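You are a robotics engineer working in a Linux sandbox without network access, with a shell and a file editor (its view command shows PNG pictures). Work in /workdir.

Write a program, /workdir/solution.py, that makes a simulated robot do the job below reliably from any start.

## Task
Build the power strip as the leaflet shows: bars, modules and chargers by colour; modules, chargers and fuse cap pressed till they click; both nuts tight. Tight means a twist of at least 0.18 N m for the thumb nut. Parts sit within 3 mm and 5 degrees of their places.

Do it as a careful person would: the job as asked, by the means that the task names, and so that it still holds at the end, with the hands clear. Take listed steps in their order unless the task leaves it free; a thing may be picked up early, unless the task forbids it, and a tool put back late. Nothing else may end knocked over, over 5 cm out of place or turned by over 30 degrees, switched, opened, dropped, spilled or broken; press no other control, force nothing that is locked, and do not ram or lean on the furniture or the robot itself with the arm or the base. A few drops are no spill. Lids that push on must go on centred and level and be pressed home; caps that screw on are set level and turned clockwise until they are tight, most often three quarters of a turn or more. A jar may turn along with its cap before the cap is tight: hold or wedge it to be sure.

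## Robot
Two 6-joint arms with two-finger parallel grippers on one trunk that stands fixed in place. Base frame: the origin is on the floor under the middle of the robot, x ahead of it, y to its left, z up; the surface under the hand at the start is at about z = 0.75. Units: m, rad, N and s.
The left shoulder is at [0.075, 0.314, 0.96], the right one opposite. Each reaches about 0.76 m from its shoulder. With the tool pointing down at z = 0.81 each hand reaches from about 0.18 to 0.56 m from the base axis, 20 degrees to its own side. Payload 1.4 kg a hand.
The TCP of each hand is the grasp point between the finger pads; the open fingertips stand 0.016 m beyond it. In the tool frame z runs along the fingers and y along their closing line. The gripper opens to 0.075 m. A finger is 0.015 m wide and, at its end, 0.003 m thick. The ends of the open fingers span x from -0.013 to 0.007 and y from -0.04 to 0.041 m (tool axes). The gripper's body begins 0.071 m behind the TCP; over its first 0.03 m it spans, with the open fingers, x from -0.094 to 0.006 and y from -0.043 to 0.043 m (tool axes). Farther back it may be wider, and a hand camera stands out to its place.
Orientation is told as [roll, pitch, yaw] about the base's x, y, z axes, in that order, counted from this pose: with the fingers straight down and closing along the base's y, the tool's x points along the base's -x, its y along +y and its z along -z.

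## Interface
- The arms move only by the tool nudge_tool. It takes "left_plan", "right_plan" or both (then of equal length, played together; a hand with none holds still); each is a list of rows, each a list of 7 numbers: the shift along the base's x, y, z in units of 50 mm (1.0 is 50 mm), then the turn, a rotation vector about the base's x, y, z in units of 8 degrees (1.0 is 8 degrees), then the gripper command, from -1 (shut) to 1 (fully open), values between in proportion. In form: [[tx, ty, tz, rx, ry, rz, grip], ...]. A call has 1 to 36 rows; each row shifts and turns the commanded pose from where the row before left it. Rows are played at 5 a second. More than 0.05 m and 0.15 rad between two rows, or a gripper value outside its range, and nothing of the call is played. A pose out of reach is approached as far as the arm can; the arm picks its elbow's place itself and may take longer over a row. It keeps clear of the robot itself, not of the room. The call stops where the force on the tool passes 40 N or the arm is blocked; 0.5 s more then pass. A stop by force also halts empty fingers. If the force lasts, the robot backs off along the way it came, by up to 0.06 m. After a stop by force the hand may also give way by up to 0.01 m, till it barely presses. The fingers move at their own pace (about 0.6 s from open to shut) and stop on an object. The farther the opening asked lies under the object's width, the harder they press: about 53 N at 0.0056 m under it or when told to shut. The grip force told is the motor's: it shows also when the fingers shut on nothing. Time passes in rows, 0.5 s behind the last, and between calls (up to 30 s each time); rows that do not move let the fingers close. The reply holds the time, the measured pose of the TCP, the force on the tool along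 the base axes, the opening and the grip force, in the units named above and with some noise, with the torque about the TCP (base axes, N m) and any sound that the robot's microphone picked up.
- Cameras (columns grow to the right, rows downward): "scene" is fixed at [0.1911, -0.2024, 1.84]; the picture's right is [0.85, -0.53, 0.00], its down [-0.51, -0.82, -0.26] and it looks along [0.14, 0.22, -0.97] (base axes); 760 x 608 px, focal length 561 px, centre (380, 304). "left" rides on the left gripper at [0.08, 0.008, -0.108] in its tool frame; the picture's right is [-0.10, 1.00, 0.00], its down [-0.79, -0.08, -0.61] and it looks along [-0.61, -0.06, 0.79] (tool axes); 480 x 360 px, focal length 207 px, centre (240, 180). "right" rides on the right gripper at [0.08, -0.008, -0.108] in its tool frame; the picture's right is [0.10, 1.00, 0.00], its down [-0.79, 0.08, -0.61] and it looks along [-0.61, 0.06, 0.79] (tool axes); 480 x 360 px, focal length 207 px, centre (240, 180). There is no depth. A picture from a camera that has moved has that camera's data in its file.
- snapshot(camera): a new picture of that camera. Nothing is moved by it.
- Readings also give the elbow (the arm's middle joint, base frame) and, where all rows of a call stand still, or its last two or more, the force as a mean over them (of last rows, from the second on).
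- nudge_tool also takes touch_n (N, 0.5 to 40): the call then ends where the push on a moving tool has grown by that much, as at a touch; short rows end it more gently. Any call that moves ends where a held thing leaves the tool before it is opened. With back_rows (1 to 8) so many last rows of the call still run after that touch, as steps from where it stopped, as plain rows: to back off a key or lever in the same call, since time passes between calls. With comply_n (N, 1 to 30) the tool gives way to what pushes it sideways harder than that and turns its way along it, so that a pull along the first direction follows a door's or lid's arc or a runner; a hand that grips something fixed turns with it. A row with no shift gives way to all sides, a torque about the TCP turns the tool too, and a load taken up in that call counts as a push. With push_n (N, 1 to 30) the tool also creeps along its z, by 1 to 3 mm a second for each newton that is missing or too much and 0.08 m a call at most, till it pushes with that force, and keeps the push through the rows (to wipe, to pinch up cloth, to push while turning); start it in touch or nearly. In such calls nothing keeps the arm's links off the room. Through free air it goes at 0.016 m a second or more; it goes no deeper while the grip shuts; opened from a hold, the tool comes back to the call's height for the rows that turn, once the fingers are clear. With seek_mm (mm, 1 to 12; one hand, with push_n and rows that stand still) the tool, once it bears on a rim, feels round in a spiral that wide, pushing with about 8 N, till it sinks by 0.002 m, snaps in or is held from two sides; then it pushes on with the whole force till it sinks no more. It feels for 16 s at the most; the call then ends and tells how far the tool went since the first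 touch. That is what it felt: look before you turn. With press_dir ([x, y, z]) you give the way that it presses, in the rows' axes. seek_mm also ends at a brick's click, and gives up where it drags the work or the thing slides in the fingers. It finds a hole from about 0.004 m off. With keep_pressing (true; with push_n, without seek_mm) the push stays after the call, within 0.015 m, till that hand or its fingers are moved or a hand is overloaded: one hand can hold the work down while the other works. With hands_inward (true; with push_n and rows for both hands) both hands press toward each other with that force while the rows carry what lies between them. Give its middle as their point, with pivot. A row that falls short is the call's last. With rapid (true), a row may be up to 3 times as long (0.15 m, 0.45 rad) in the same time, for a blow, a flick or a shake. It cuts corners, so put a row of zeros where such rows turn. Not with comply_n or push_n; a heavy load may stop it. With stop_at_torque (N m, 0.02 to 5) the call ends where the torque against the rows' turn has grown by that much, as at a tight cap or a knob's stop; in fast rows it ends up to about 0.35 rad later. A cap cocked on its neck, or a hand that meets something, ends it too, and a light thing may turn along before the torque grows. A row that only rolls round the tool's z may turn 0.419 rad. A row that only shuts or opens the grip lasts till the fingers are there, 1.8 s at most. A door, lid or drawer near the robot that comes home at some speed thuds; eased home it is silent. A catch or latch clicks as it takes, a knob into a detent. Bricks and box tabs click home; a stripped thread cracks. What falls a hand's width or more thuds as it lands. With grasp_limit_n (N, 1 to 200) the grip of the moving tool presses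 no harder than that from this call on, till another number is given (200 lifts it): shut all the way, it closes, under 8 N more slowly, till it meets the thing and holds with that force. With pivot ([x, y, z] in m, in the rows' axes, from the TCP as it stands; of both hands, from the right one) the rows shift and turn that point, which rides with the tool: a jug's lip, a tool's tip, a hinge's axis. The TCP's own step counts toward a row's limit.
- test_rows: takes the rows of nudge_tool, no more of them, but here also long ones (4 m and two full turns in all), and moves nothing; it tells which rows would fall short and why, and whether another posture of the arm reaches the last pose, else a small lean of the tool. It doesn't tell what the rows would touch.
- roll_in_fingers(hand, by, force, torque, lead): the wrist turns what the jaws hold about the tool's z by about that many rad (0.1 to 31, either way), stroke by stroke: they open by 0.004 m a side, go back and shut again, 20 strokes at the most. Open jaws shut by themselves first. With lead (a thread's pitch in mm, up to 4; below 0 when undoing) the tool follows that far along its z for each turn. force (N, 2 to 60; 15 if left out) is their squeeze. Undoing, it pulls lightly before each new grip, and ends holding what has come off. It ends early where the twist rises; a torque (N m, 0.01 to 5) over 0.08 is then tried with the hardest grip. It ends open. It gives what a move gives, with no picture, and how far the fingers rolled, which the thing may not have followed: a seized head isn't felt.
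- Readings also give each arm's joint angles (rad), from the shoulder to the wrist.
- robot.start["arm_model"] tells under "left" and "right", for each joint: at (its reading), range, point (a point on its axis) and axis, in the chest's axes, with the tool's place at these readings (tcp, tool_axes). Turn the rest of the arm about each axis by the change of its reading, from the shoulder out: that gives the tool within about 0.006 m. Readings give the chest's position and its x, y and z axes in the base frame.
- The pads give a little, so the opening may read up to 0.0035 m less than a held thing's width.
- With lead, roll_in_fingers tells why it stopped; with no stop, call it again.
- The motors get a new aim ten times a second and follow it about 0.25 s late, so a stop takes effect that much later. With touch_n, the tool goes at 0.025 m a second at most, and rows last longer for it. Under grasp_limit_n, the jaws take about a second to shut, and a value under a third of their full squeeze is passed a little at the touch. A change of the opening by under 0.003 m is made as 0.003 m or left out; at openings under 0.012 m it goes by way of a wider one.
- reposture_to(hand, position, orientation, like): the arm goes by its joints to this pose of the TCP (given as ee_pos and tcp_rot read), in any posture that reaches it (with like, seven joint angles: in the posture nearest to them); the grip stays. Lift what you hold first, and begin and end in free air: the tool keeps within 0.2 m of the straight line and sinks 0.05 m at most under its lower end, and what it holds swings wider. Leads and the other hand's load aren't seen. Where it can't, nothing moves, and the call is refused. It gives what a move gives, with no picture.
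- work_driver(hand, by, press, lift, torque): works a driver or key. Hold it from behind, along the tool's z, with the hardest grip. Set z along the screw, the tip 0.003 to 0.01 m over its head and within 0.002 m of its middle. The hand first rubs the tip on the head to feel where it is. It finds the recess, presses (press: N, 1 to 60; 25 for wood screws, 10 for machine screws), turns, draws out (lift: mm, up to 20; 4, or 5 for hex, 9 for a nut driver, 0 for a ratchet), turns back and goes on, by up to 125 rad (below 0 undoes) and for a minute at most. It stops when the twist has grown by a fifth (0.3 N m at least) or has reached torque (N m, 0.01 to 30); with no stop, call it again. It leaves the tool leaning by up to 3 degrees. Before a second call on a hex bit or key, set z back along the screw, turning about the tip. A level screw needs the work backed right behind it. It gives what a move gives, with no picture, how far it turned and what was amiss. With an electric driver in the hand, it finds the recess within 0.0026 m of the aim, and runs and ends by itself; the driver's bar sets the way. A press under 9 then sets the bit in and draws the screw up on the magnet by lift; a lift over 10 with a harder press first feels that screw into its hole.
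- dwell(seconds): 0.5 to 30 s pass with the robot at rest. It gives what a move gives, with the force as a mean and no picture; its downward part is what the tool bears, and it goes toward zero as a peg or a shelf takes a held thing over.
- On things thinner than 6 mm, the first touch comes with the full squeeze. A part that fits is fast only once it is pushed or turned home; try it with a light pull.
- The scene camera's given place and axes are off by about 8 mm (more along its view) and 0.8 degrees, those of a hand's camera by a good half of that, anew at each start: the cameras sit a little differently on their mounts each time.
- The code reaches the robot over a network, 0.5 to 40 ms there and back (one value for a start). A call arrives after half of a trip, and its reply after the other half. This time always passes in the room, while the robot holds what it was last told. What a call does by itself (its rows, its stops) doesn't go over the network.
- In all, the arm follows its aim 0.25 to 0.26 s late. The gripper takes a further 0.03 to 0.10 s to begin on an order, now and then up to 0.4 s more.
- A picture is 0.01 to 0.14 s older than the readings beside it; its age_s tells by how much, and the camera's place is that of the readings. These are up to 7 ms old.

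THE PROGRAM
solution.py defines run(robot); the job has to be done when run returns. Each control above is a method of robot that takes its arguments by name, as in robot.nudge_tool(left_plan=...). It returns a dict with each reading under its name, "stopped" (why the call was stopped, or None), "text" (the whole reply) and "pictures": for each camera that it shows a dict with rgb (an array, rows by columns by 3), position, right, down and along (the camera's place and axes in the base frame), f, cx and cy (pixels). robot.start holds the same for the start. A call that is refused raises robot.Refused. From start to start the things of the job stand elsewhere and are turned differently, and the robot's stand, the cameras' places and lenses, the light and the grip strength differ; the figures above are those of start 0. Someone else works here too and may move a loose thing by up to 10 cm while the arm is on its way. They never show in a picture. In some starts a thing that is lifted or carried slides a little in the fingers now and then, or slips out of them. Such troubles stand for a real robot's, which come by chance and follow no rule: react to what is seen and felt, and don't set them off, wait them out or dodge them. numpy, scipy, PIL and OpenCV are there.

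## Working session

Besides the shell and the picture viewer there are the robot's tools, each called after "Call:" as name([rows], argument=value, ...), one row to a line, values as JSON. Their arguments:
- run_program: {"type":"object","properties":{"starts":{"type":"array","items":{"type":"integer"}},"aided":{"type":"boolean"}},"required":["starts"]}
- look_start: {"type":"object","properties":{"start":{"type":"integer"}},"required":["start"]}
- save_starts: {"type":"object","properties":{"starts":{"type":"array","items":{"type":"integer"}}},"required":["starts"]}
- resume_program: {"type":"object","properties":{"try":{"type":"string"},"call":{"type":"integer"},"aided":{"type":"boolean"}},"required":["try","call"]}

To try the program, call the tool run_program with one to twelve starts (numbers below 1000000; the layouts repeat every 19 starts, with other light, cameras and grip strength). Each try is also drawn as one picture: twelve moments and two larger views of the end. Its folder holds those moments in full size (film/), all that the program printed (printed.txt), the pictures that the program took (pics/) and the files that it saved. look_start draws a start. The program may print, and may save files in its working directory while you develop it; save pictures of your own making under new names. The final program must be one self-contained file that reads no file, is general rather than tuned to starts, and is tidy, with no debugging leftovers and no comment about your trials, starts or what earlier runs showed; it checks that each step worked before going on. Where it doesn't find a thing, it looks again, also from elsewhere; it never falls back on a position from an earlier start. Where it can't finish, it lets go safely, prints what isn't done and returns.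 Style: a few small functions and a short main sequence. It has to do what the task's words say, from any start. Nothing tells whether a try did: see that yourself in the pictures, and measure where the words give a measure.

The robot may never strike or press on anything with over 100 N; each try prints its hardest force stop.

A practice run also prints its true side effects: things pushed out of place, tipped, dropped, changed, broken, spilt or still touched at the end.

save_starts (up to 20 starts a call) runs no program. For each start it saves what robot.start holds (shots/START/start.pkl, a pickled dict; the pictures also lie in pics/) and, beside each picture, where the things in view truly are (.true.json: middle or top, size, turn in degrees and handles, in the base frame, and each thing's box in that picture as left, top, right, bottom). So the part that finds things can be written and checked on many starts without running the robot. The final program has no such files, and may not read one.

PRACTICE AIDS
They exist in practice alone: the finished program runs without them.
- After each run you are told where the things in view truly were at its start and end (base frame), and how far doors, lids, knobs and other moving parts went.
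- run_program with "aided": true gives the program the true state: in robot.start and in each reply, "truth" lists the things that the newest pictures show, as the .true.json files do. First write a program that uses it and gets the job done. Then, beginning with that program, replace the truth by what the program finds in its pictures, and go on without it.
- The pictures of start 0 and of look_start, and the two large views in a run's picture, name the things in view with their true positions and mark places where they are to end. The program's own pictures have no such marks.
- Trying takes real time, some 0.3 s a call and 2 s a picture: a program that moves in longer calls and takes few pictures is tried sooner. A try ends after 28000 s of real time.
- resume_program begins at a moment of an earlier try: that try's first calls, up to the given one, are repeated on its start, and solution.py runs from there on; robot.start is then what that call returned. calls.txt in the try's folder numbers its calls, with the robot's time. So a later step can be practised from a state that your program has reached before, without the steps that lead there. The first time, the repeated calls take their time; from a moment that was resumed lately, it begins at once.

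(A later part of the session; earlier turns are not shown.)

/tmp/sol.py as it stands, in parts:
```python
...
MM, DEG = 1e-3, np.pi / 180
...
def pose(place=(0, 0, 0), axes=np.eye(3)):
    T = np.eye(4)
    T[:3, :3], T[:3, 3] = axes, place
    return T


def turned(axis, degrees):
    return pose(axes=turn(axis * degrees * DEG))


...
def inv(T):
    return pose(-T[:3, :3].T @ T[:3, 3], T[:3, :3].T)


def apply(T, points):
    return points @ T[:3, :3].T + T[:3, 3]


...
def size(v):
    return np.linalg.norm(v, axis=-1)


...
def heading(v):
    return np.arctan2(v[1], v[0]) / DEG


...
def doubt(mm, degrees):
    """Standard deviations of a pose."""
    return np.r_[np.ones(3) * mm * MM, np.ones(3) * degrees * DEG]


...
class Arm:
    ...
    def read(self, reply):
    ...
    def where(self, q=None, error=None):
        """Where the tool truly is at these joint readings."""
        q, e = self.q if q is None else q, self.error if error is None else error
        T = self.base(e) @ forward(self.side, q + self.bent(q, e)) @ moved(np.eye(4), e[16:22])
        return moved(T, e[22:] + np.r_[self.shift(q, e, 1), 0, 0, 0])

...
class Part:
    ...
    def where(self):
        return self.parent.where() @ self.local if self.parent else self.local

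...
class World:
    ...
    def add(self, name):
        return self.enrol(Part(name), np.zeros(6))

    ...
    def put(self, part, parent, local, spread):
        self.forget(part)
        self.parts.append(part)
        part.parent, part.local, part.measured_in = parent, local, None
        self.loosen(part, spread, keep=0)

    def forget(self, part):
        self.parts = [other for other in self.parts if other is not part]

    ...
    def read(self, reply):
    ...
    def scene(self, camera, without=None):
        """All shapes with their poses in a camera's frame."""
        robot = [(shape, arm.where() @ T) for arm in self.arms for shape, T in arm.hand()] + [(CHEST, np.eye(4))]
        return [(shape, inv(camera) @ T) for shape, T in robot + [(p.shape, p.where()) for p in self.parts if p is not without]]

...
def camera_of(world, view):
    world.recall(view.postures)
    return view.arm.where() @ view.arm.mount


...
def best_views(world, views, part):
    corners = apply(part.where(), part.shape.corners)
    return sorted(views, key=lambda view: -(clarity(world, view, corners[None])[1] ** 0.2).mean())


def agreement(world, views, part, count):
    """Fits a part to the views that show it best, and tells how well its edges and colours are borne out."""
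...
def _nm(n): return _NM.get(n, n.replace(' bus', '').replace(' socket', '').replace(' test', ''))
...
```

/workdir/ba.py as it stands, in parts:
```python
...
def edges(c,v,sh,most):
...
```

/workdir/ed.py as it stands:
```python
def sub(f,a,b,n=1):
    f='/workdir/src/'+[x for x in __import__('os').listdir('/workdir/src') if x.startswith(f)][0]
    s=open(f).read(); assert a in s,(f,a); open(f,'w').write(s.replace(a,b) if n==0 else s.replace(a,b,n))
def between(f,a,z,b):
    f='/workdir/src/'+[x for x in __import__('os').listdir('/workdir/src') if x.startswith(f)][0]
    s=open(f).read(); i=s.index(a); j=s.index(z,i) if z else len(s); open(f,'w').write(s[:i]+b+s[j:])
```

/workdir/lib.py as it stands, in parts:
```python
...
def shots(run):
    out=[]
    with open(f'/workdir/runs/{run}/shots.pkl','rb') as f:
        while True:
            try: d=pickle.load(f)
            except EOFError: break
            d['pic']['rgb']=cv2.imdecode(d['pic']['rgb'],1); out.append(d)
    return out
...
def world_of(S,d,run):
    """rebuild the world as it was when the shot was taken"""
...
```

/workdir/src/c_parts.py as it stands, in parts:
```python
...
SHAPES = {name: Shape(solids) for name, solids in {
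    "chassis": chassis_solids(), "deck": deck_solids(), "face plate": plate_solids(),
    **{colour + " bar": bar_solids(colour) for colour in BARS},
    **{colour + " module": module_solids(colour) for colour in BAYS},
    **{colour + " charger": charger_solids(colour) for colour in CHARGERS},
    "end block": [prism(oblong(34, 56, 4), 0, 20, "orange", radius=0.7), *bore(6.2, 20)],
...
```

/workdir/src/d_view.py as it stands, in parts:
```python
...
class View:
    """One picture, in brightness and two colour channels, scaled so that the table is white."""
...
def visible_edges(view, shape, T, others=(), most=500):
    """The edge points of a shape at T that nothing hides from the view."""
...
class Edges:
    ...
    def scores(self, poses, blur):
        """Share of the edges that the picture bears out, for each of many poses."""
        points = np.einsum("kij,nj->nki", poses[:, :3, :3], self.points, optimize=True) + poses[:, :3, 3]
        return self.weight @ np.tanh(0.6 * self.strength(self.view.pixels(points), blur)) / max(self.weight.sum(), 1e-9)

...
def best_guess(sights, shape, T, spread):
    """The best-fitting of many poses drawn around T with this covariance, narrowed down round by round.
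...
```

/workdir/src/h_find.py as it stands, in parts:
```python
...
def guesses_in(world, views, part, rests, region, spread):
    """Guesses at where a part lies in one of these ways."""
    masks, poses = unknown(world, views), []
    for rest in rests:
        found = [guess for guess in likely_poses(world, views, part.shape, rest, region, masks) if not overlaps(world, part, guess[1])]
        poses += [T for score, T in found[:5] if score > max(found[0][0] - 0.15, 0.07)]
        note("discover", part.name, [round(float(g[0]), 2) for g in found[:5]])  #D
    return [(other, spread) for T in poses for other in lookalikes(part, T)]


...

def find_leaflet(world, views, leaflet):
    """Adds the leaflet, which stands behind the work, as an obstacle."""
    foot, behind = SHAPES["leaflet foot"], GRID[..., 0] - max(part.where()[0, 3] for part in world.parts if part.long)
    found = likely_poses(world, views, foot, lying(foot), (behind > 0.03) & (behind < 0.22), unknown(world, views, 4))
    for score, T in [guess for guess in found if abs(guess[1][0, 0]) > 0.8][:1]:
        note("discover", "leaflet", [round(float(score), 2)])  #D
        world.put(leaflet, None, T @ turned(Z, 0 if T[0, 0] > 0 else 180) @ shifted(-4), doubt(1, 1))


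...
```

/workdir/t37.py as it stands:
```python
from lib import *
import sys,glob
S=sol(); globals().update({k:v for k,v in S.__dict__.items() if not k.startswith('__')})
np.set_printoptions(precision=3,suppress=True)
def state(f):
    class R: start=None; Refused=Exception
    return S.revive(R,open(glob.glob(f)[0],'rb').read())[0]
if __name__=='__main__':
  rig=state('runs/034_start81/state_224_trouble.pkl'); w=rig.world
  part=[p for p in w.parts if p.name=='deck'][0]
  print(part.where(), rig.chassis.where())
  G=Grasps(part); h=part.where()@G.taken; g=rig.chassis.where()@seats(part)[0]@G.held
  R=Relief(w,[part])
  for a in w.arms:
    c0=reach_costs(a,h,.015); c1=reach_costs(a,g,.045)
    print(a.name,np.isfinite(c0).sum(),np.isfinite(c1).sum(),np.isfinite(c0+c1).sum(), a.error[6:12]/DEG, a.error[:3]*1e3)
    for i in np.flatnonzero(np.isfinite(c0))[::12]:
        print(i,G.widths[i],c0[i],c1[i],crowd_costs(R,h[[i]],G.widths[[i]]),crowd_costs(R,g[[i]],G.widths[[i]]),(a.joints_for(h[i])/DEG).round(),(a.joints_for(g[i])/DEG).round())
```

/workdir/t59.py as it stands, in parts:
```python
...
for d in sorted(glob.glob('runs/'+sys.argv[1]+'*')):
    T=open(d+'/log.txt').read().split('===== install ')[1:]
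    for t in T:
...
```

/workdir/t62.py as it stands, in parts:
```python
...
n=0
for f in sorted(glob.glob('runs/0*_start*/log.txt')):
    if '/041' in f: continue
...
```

```bash
cd /workdir && export OMP_NUM_THREADS=1 && cat > e2.py <<'E'
from ed import *
sub('h_', '''def find_leaflet(''', '''TUMBLES = [turned(Z, yaw) @ turned(axis, tilt) for axis, tilt, yaws in
           ((X, 0, 180), (X, 45, 360), (Y, 45, 360), (X, 90, 180), (Y, 90, 180)) for yaw in range(0, yaws, yaws // 6)]
FLIPS = [turned(X, roll) @ turned(Z, yaw) for roll in (0, 180) for yaw in (0, 90)]


def support(sights, shape, T):
    """By how much the edges that bear a pose out outweigh those that are missing."""
    seen = [(visible_edges(view, shape, frame @ T, others), frame @ T) for view, frame, others in sights]
    return sum(edges.weight.sum() * (edges.scores(shown[None], 1.0)[0] - 0.3) for edges, shown in seen if len(edges.points))


def tumbled(world, views, part, place):
    """The pose, turned any way about a place, at which a small part fits the views best."""
    sights = [(view, inv(camera_of(world, view)), world.scene(camera_of(world, view), part)) for view in views]
    middle = pose(part.shape.middle)
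    poses = [pose(place) @ inv(middle)]
    for turns, spread in ((TUMBLES, doubt(7, 13)), (FLIPS, doubt(2.5, 5))):
        poses = [best_guess(sights, part.shape, T @ middle @ axes @ inv(middle), np.diag(spread ** 2)) for T in poses for axes in turns]
        poses = sorted(poses, key=lambda T: -support(sights, part.shape, T))[:3]
    return poses[0]


def find_leaflet(''')
E
python3 e2.py; cat > t64.py <<'E'
# stage-1 data from 041: tumbled() started at the true place + noise
from t37 import *
import re,time,ast
S.note=lambda *a:None
def cases(run):
  for d in sorted(glob.glob('runs/'+run+'*')):
    for t in open(d+'/log.txt').read().split('===== install ')[1:]:
        L=t.split('\n'); k=[i for i,l in enumerate(L) if l.startswith('DROP')]
        if not k: continue
        tr=[ast.literal_eval(l.split(' true ')[1]) for l in L[k[0]:] if 'TRUE '+L[0] in l and not l.endswith('None')]
        j=[i for i,l in enumerate(L) if l.startswith('KEEP') and 'trouble' in l and i>k[0]][0]
        idx=[]
        for l in L[j:]:
            if ' shot ' in l: idx.append(int(l.split()[2]))
            if l.startswith(('discover','guess','way')): break
        yield d[5:],L[0],int(L[j].split()[1]),idx,tr
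def views_of(run,sh,idx):
    w,_,_=world_of(S,sh[idx[-1]],run); vs=[]
    for i in idx:
        d=sh[i]; vs.append(S.View(d['pic'],w.arms[d['arm']=='right'],[(a['reading'],a['q'],a['play'],a['width']) for a in d['arms']]))
    return w,vs
def true_of(sh,idx,name,near):
    for i in idx[::-1]:
        m=sorted([t for t in sh[i]['truth'] or [] if S._nm(t['name'])==name],key=lambda t:size(np.array(t['centre'])-near))
        if m: return m[0]
if __name__=='__main__':
  last=None
  for run,name,call,idx,tr in cases(sys.argv[1]):
    if SHAPES[name].high[0]>0.06 or len(idx)<4 or not tr: continue
    if run!=last: sh=shots(run); last=run
    w,vs=views_of(run,sh,idx[:4]); part=w.add(name); t=true_of(sh,idx[:4],name,tr[0]['centre']) or tr[0]
    c=np.array(t['centre']); w.put(part,None,pose(c),doubt(1,1)); vs=best_views(w,vs,part)[:3]; w.forget(part)
    t0=time.time(); T=tumbled(w,vs,part,c+[.004,-.004,0]); t1=time.time()-t0
    w.put(part,None,T,doubt(1.5,3)); a=agreement(w,vs,part,3); T=part.where()
    print(run[-3:],name,call,'err',((apply(T,(part.shape.low+part.shape.high)/2)-c)*1e3).round(),'tilt',round(np.arccos(T[2,2])/DEG),'true',t['tilt'],'yaw',round(heading(T[:3,0])),t['yaw'],'agree',round(a,2),round(t1),flush=True)
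E
timeout 570 python3 t64.py 041_start15 > /tmp/o1 2>&1 & cd /workdir; timeout 570 python3 t64.py 041_start1[67] > /tmp/o2 2>&1; wait; cat /tmp/o1 /tmp/o2; nproc
```

```text
153 grey module 331 err [0. 2. 2.] tilt 25 true 26 yaw 110 110.0 agree 0.81 9
153 white module 396 err [0. 2. 0.] tilt 96 true 96 yaw -10 171.0 agree 0.74 7
153 red module 453 err [0. 0. 1.] tilt 162 true 163 yaw 95 0.0 agree 0.86 4
153 blue module 639 err [ 2.  3. -1.] tilt 0 true 0 yaw 93 -87.0 agree 0.77 9
153 end block 795 err [ 0.  2. -0.] tilt 178 true 180 yaw -40 -40.0 agree 0.92 5
153 end block 861 err [ 2.  1. -0.] tilt 2 true 2 yaw 61 -119.0 agree 0.93 5
153 fuse 1406 err [2. 2. 1.] tilt 179 true 0 yaw 57 -87.0 agree 0.87 3
153 fuse cap 1502 err [0. 3. 0.] tilt 2 true 0 yaw -40 -171.0 agree 0.96 3
153 white charger 1567 err [2. 1. 0.] tilt 90 true 90 yaw 59 -12.0 agree 0.92 5
154 black module 266 err [-1. -0.  1.] tilt 81 true 82 yaw 42 -52.0 agree 0.74 8
154 grey module 354 err [-7.  9. -4.] tilt 70 true 180 yaw 137 -95.0 agree 0.38 7
154 red module 607 err [ 1. -1. -3.] tilt 1 true 0 yaw -166 14.0 agree 0.75 6
154 blue module 700 err [-2. -1. -0.] tilt 179 true 180 yaw 171 81.0 agree 0.9 5
160 black module 270 err [0. 1. 0.] tilt 167 true 167 yaw -73 -73.0 agree 0.88 6
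160 grey module 370 err [-0.  1. -0.] tilt 1 true 0 yaw 97 -82.0 agree 0.58 6
160 blue module 507 err [-1.  4. -0.] tilt 23 true 24 yaw 74 -106.0 agree 0.35 3
160 green module 681 err [-0.  3. -0.] tilt 131 true 131 yaw -4 176.0 agree 0.77 7
164 white module 395 err [ 5.  3. -0.] tilt 0 true 0 yaw -97 83.0 agree 0.86 5
164 green module 580 err [ 3.  0. -1.] tilt 1 true 0 yaw 135 -45.0 agree 0.82 7
164 end block 643 err [1. 0. 1.] tilt 1 true 0 yaw 80 80.0 agree 0.97 5
164 end block 714 err [ 2. -0.  0.] tilt 1 true 0 yaw -41 139.0 agree 0.97 4
164 thumb nut 877 err [1. 1. 0.] tilt 4 true 0 yaw 22 22.0 agree 0.84 2
164 fuse 1224 err [-1. 15. -2.] tilt 19 true 90 yaw 155 -160.0 agree 0.86 2
164 fuse cap 1290 err [ 4.  3. -1.] tilt 167 true 172 yaw -17 -158.0 agree 0.91 3
165 black module 278 err [0. 2. 0.] tilt 0 true 0 yaw 79 -101.0 agree 0.85 6
165 white module 394 err [0. 2. 1.] tilt 94 true 96 yaw -92 -3.0 agree 0.74 6
165 red module 491 err [ 1.  0. -0.] tilt 1 true 0 yaw -175 5.0 agree 0.73 6
165 end block 757 err [ 1. -0. -1.] tilt 90 true 90 yaw -146 -108.0 agree 0.94 4
165 end block 814 err [ 1.  0. -0.] tilt 90 true 90 yaw -173 -108.0 agree 0.94 4
178 red module 373 err [1. 0. 0.] tilt 177 true 177 yaw -118 -118.0 agree 0.87 5
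178 white module 477 err [0. 2. 1.] tilt 101 true 101 yaw -62 -61.0 agree 0.82 7
178 grey module 535 err [ 14. -39.  -3.] tilt 2 true 166 yaw 105 151.0 agree 0.22 7
1
```

```bash
cd /workdir && ls src && wc -l src/*.py
```

```text
a_geo.py
b_shape.py
c_parts.py
d_view.py
dbg.py
e_arm.py
f_world.py
g_motion.py
h_find.py
i_plan.py
j_survey.py
k_skills.py
y_job.py
z_final.py
z_main.py
   102 src/a_geo.py
    71 src/b_shape.py
   100 src/c_parts.py
   185 src/d_view.py
    71 src/dbg.py
   147 src/e_arm.py
   157 src/f_world.py
   108 src/g_motion.py
   223 src/h_find.py
   183 src/i_plan.py
    99 src/j_survey.py
   454 src/k_skills.py
    50 src/y_job.py
    11 src/z_final.py
    15 src/z_main.py
  1976 total
```

```bash
cd /workdir && cat src/a_geo.py src/b_shape.py src/c_parts.py
```

```text
import time  #D
from contextlib import contextmanager, suppress
from functools import lru_cache
from itertools import product, repeat

import cv2
import numpy as np
from scipy import fft
from scipy.spatial import ConvexHull
from scipy.spatial.transform import Rotation

MM, DEG = 1e-3, np.pi / 180
TABLE = 0.75
X, Y, Z = np.eye(3)


# ---------------------------------------------------------------- poses

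def turn(vector):
    return cv2.Rodrigues(np.array(vector, float))[0]


def turn_vector(matrix):
    return Rotation.from_matrix(matrix).as_rotvec()


def pose(place=(0, 0, 0), axes=np.eye(3)):
    T = np.eye(4)
    T[:3, :3], T[:3, 3] = axes, place
    return T


def turned(axis, degrees):
    return pose(axes=turn(axis * degrees * DEG))


def shifted(x=0.0, y=0.0, z=0.0):
    """A shift given in millimetres."""
    return pose(np.array([x, y, z]) * MM)


def inv(T):
    return pose(-T[:3, :3].T @ T[:3, 3], T[:3, :3].T)


def apply(T, points):
    return points @ T[:3, :3].T + T[:3, 3]


def apply_each(poses, points):
    return points @ poses[:, :3, :3].transpose(0, 2, 1) + poses[:, None, :3, 3]


def moved(T, step):
    """T shifted by step[:3] and turned about its own origin by step[3:], along the parent's axes."""
    return pose(T[:3, 3] + step[:3], turn(step[3:]) @ T[:3, :3] if len(step) > 3 else T[:3, :3])


def many_moved(T, steps):
    poses = np.tile(T, (len(steps), 1, 1))
    poses[:, :3, 3] += steps[:, :3]
    poses[:, :3, :3] = Rotation.from_rotvec(steps[:, 3:]).as_matrix() @ T[:3, :3]
    return poses


def gap(T, origin):
    """The step that moves origin to T."""
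    return np.r_[T[:3, 3] - origin[:3, 3], turn_vector(T[:3, :3] @ origin[:3, :3].T)]


def size(v):
    return np.linalg.norm(v, axis=-1)


def unit(v):
    return v / np.maximum(size(v), 1e-12)[..., None]


def heading(v):
    return np.arctan2(v[1], v[0]) / DEG


def cross_matrix(v):
    return np.array([[0, -v[2], v[1]], [v[2], 0, -v[0]], [-v[1], v[0], 0]])


def carried(origin, place):
    """How a step of a frame at origin moves a frame at place that rides on it."""
    matrix = np.eye(6)
    matrix[:3, 3:] = cross_matrix(origin[:3, 3] - place[:3, 3])
    return matrix


def both(axes):
    return np.kron(np.eye(2), axes)


def doubt(mm, degrees):
    """Standard deviations of a pose."""
    return np.r_[np.ones(3) * mm * MM, np.ones(3) * degrees * DEG]


# ---------------------------------------------------------------- shapes

class Shape:
    """Convex solids, each (corners in mm, colour, edge radius), with sample points on their edges."""

    def __init__(self, solids, spacing=2.0, least=1):
        self.solids = [corners * MM for corners, _, _ in solids]
        self.corners, self.body = np.vstack(self.solids), max(self.solids, key=lambda solid: np.ptp(solid, axis=0).prod())
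        self.colours = np.array([COLOURS[colour] for _, colour, _ in solids])
        self.matt = np.array([colour not in ("chrome", "brass", "hole") for _, colour, _ in solids])
        planes, rows, self.first, offset = [], [], [], 0
        for index, (corners, colour, radius) in enumerate(solids):
            hull = ConvexHull(corners * MM)
            printed = np.ptp(corners, axis=0).min() < 0.15
            self.first.append(sum(map(len, planes)))
            planes.append(np.unique(hull.equations.round(7), axis=0))
            for a, b in {(a, b) for a, near in enumerate(hull.neighbors) for b in near if a < b}:
                na, nb = hull.equations[a, :3], hull.equations[b, :3]
                i, j = np.intersect1d(hull.simplices[a], hull.simplices[b])
                if na @ nb > 0.9999 or colour == "shade" or (colour == "gleam" and corners[i, 0] == corners[j, 0]) or (printed and i < len(corners) / 2):
                    continue
                count = int(max(least, round(size(corners[i] - corners[j]) / spacing)))
                rows += [[offset + i, offset + j, (k + 0.5) / count, index, radius * MM, *na, *nb] for k in range(count)]
            offset += len(corners)
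        self.planes = np.vstack(planes).astype(np.float32)
        rows = np.array(rows)
        self.ends, self.part = rows[:, :2].astype(int), rows[:, 2:3]
        start, end = self.corners[self.ends.T]
        self.points, self.tangents = start + (end - start) * self.part, unit(end - start)
        self.owner, self.radius = rows[:, 3].astype(int), rows[:, 4:5]
        self.faces, self.lines = rows[:, 5:].reshape(-1, 2, 3), self.ends @ [len(self.corners), 1]
        self.low, self.high = self.corners.min(0), self.corners.max(0)
        self.middle = np.average([solid.mean(0) for solid in self.solids], 0, [np.ptp(solid, axis=0).prod() for solid in self.solids])

    def cast(self, T, rays):
        """Depth and solid first met by each camera ray, with the shape at T in the camera's frame."""
        normals = self.planes[:, :3] @ T[:3, :3].T.astype(np.float32)
        height = (normals @ T[:3, 3] - self.planes[:, 3]).astype(np.float32)
        slope = normals @ rays.T.astype(np.float32) + np.float32(1e-12)
        depth = height[:, None] / slope
        enter = np.maximum.reduceat(np.where(slope < 0, depth, 0), self.first)
        leave = np.minimum.reduceat(np.where(slope > 0, depth, 9), self.first)
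        enter[(enter >= leave) | (enter <= 0)] = 9
        return enter.min(0), enter.argmin(0)


def prism(outline, z0, z1, colour, at=(0, 0), radius=0.0):
    outline = np.array(outline, float) + at
    return np.vstack([np.c_[outline, np.full(len(outline), z)] for z in (z0, z1)]), colour, radius


def oblong(length, width, corner=0.0):
    signs = np.array([[1, 1], [-1, 1], [-1, -1], [1, -1]])
    angles = np.linspace(0, 90, 4) * DEG if corner else [0]
    return [s * [length / 2 - corner, width / 2 - corner] + corner * np.array([np.cos(a + k * np.pi / 2), np.sin(a + k * np.pi / 2)])
            for k, s in enumerate(signs) for a in angles]


def disc(diameter, sides=16):
    angles = np.arange(sides) * 2 * np.pi / sides
    return np.c_[np.cos(angles), np.sin(angles)] * diameter / 2


def decal(outline, z, colour, at=(0, 0)):
    return prism(outline, z, z + 0.1, colour, at)


def bore(diameter, height):
    return [decal(disc(diameter, 12), height, "hole"), prism(disc(diameter, 12), 0, -0.1, "hole")]


COLOURS = {
    "slate": (0.43, 0.44, 0.45), "black": (0.24, 0.24, 0.25), "hole": (0.05, 0.05, 0.05), "grey": (0.60, 0.61, 0.63),
    "silver": (0.95, 0.96, 0.97), "white": (1.05, 1.05, 1.05), "brown": (0.50, 0.33, 0.23), "green": (0.28, 0.60, 0.35),
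    "blue": (0.26, 0.43, 0.79), "red": (0.86, 0.29, 0.26), "tan": (0.66, 0.46, 0.29), "brass": (0.64, 0.53, 0.26),
    "orange": (1.06, 0.62, 0.30), "yellow": (0.91, 0.73, 0.22), "chrome": (0.7, 0.7, 0.7), "paper": (0.8, 0.8, 0.76),
    "gleam": (0.58, 0.50, 0.27), "shade": (0.18, 0.18, 0.15), "ochre": (0.50, 0.38, 0.08)}
BARS = {"brown": -19, "green": 0, "blue": 19}
BAYS = {"black": -125, "grey": -75, "white": -25, "red": 25, "blue": 75, "green": 125}
CHARGERS = ("white", "red", "blue")
ENDS = (-1, 1)
STUD, STUD_TOP = 172, 69


def chassis_solids():
    solids = [prism(oblong(390, 74), 2, 8, "slate")]
    for end in ENDS:
        solids += [prism(oblong(43.5, 57.5), 8, 28, "black", (end * 168.2, 0)),
                   prism(disc(5.1, 12), 28, STUD_TOP, "chrome", (end * STUD, 0))]
    for colour, y in BARS.items():
        solids.append(decal(oblong(200, 6.2), 8, colour, (0, y)))
        solids += [prism(oblong(12, 3), 8, 19, colour, (end * 135.3, y + side * 3.8)) for end in ENDS for side in ENDS]
    return solids


def bar_solids(colour):
    return [prism(oblong(289, 3), -9, 9, "brass", radius=1), prism(oblong(220, 3.2), -5.4, 5.4, colour)]


def deck_solids():
    solids = [prism(oblong(380, 56, 4), 0, 5, "tan")]
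    for end in ENDS:
        solids += [decal(disc(6.2, 12), 5, "hole", (end * STUD, 0)), prism(oblong(299, 2), 5, 9, "tan", (0, end * 23.5)),
                   prism(oblong(2, 45), 5, 9, "tan", (end * 148.5, 0))]
    solids += [prism(oblong(5, 45), 5, 9, "tan", (x, 0)) for x in range(-100, 101, 50)]
    return solids + [decal(oblong(42.5, 42.5), 5, colour, (x, 0)) for colour, x in BAYS.items()]


def module_solids(colour):
    labels = [decal(oblong(15, 4.4), 28, "grey", (0, 16.1 * end)) for end in ENDS]
    tops = {"black": [prism(disc(13.6), 28, 32, "black"), decal(disc(7.4, 12), 32, "hole"), *labels],
            "grey": [prism(oblong(15.6, 23.7), 28, 30.5, "red")],
            "green": [decal(oblong(4.6, 12.4), 28, "hole", (8 * end, 0)) for end in ENDS]}
    slots = [decal(oblong(7, 2.4), 28, "hole", (0, 6.35 * end)) for end in ENDS]
    body = [prism(oblong(44, 44), 0, 8, colour, radius=0.5), prism(oblong(40, 40, 3), 8, 28, colour, radius=0.5)]
    return body + tops.get(colour, slots)


def plate_solids():
    solids = [prism(oblong(8.7, 41.3), 0, 4, "silver", (x, 0)) for x in range(-100, 101, 50)]
    for end in ENDS:
        outline = [p for p in oblong(380, 58, 4) if p[0] * end > 0] + [(end * 145.65, side * 29) for side in ENDS]
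        solids += [prism(outline, 0, 4, "silver"), decal(disc(6.2, 12), 4, "slate", (end * STUD, 0)),
                   prism(oblong(291.3, 8.35), 0, 4, "silver", (0, end * 24.825))]
    return solids


def nut_solids():
    return [prism(disc(28.8, 8), 3.3, 17, "black"), prism(disc(16), 0, 3.3, "brass"), *bore(6.2, 17)]


def charger_solids(colour):
    blades = [prism(oblong(6.3, 1.5), -16, 0, "chrome", (0, 6.35 * end)) for end in ENDS]
    return [prism(oblong(22, 33, 4), 0, 44, colour, radius=1.5), decal(oblong(5, 12.5), 44, "hole"), *blades]


def holder_solids(length, width, height, holes):
    tabs = [prism(oblong(12, 14), 0, 2, "grey", (end * (length / 2 + 6), 0)) for end in ENDS]
    return [prism(oblong(length, width, 4), 0, height, "grey"), *tabs] + [decal(disc(17), height, "black", (x, 0)) for x in holes]


def finger_solids(side):
    rings = [[(x, side * y, z) for x in xy[:2] for y in xy[2:]] for z, *xy in FINGER_LEVELS]
    return [(np.array(a + b), "black", 0) for a, b in zip(rings, rings[1:])]


# Levels of a finger: z, then x of its far and near edge, then y of its inner and outer face.
FINGER_LEVELS = np.array([(-69, -72, 5, 4, 25.3), (-51.3, -65, 6.9, 3.3, 23.8), (-12.1, -29, 6.5, 0.9, 7.6), (15, -4.2, 6.3, 0.2, 2.7)])
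SHAPES = {name: Shape(solids) for name, solids in {
    "chassis": chassis_solids(), "deck": deck_solids(), "face plate": plate_solids(),
    **{colour + " bar": bar_solids(colour) for colour in BARS},
    **{colour + " module": module_solids(colour) for colour in BAYS},
    **{colour + " charger": charger_solids(colour) for colour in CHARGERS},
    "end block": [prism(oblong(34, 56, 4), 0, 20, "orange", radius=0.7), *bore(6.2, 20)],
    "thumb nut": nut_solids(),
    "fuse": [prism(disc(6, 12), 6, 26, "paper"), prism(disc(6.3, 12), 0, 6, "chrome"), prism(disc(6.3, 12), 26, 32, "chrome")],
    "fuse cap": [prism(disc(20.3, 24), 0, 24, "yellow", radius=0.5), prism(disc(14), 0, -0.1, "ochre")],
    "leaflet foot": [prism(oblong(3, 428), 0, 3, "grey", (x, 0)) for x in (-4, 4)],
    "fuse holder": holder_solids(30, 26, 12, []), "charger holder": holder_solids(174, 40, 20, [-58, 0, 58])}.items()}
SHAPES["leaflet"] = Shape([prism(oblong(200 - x, 422), 1.73 * x, 1.73 * x + 9, "paper", (100 + x / 2, 0)) for x in range(0, 176, 5)], 20)
# Over the dark chassis, a bar shows only by its gleaming edge.
SHADED_BAR = Shape([prism(oblong(289, 3), -9, 9, "shade")] + [prism(oblong(289, 3), 9 * end, 9.1 * end, "gleam") for end in ENDS], 4, 12)
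# What is left standing where the deck and the plate lay.
STAND = prism(oblong(236, 80), -12, 4, "grey")[0] * MM
FINGERS = {side: Shape(finger_solids(side)) for side in ENDS}
PALM = Shape([prism(oblong(100, 90), -125, -66, "black", (-44, 0))])
CHEST = Shape([prism(oblong(326, 900), 820, 880, "black")], 20)
FINGER_OUTLINE = np.array([(-44.8, 2.1, -29.1), (-16.7, 0.2, 1.2), (-4.2, 0.2, 15.05), (6.05, 0.33, 15), (6.3, 2.73, 14.95),
                           (6.5, 7.63, -12.2), (6.9, 23.75, -51.4), (4.1, 25.3, -66.5)]) * MM
```

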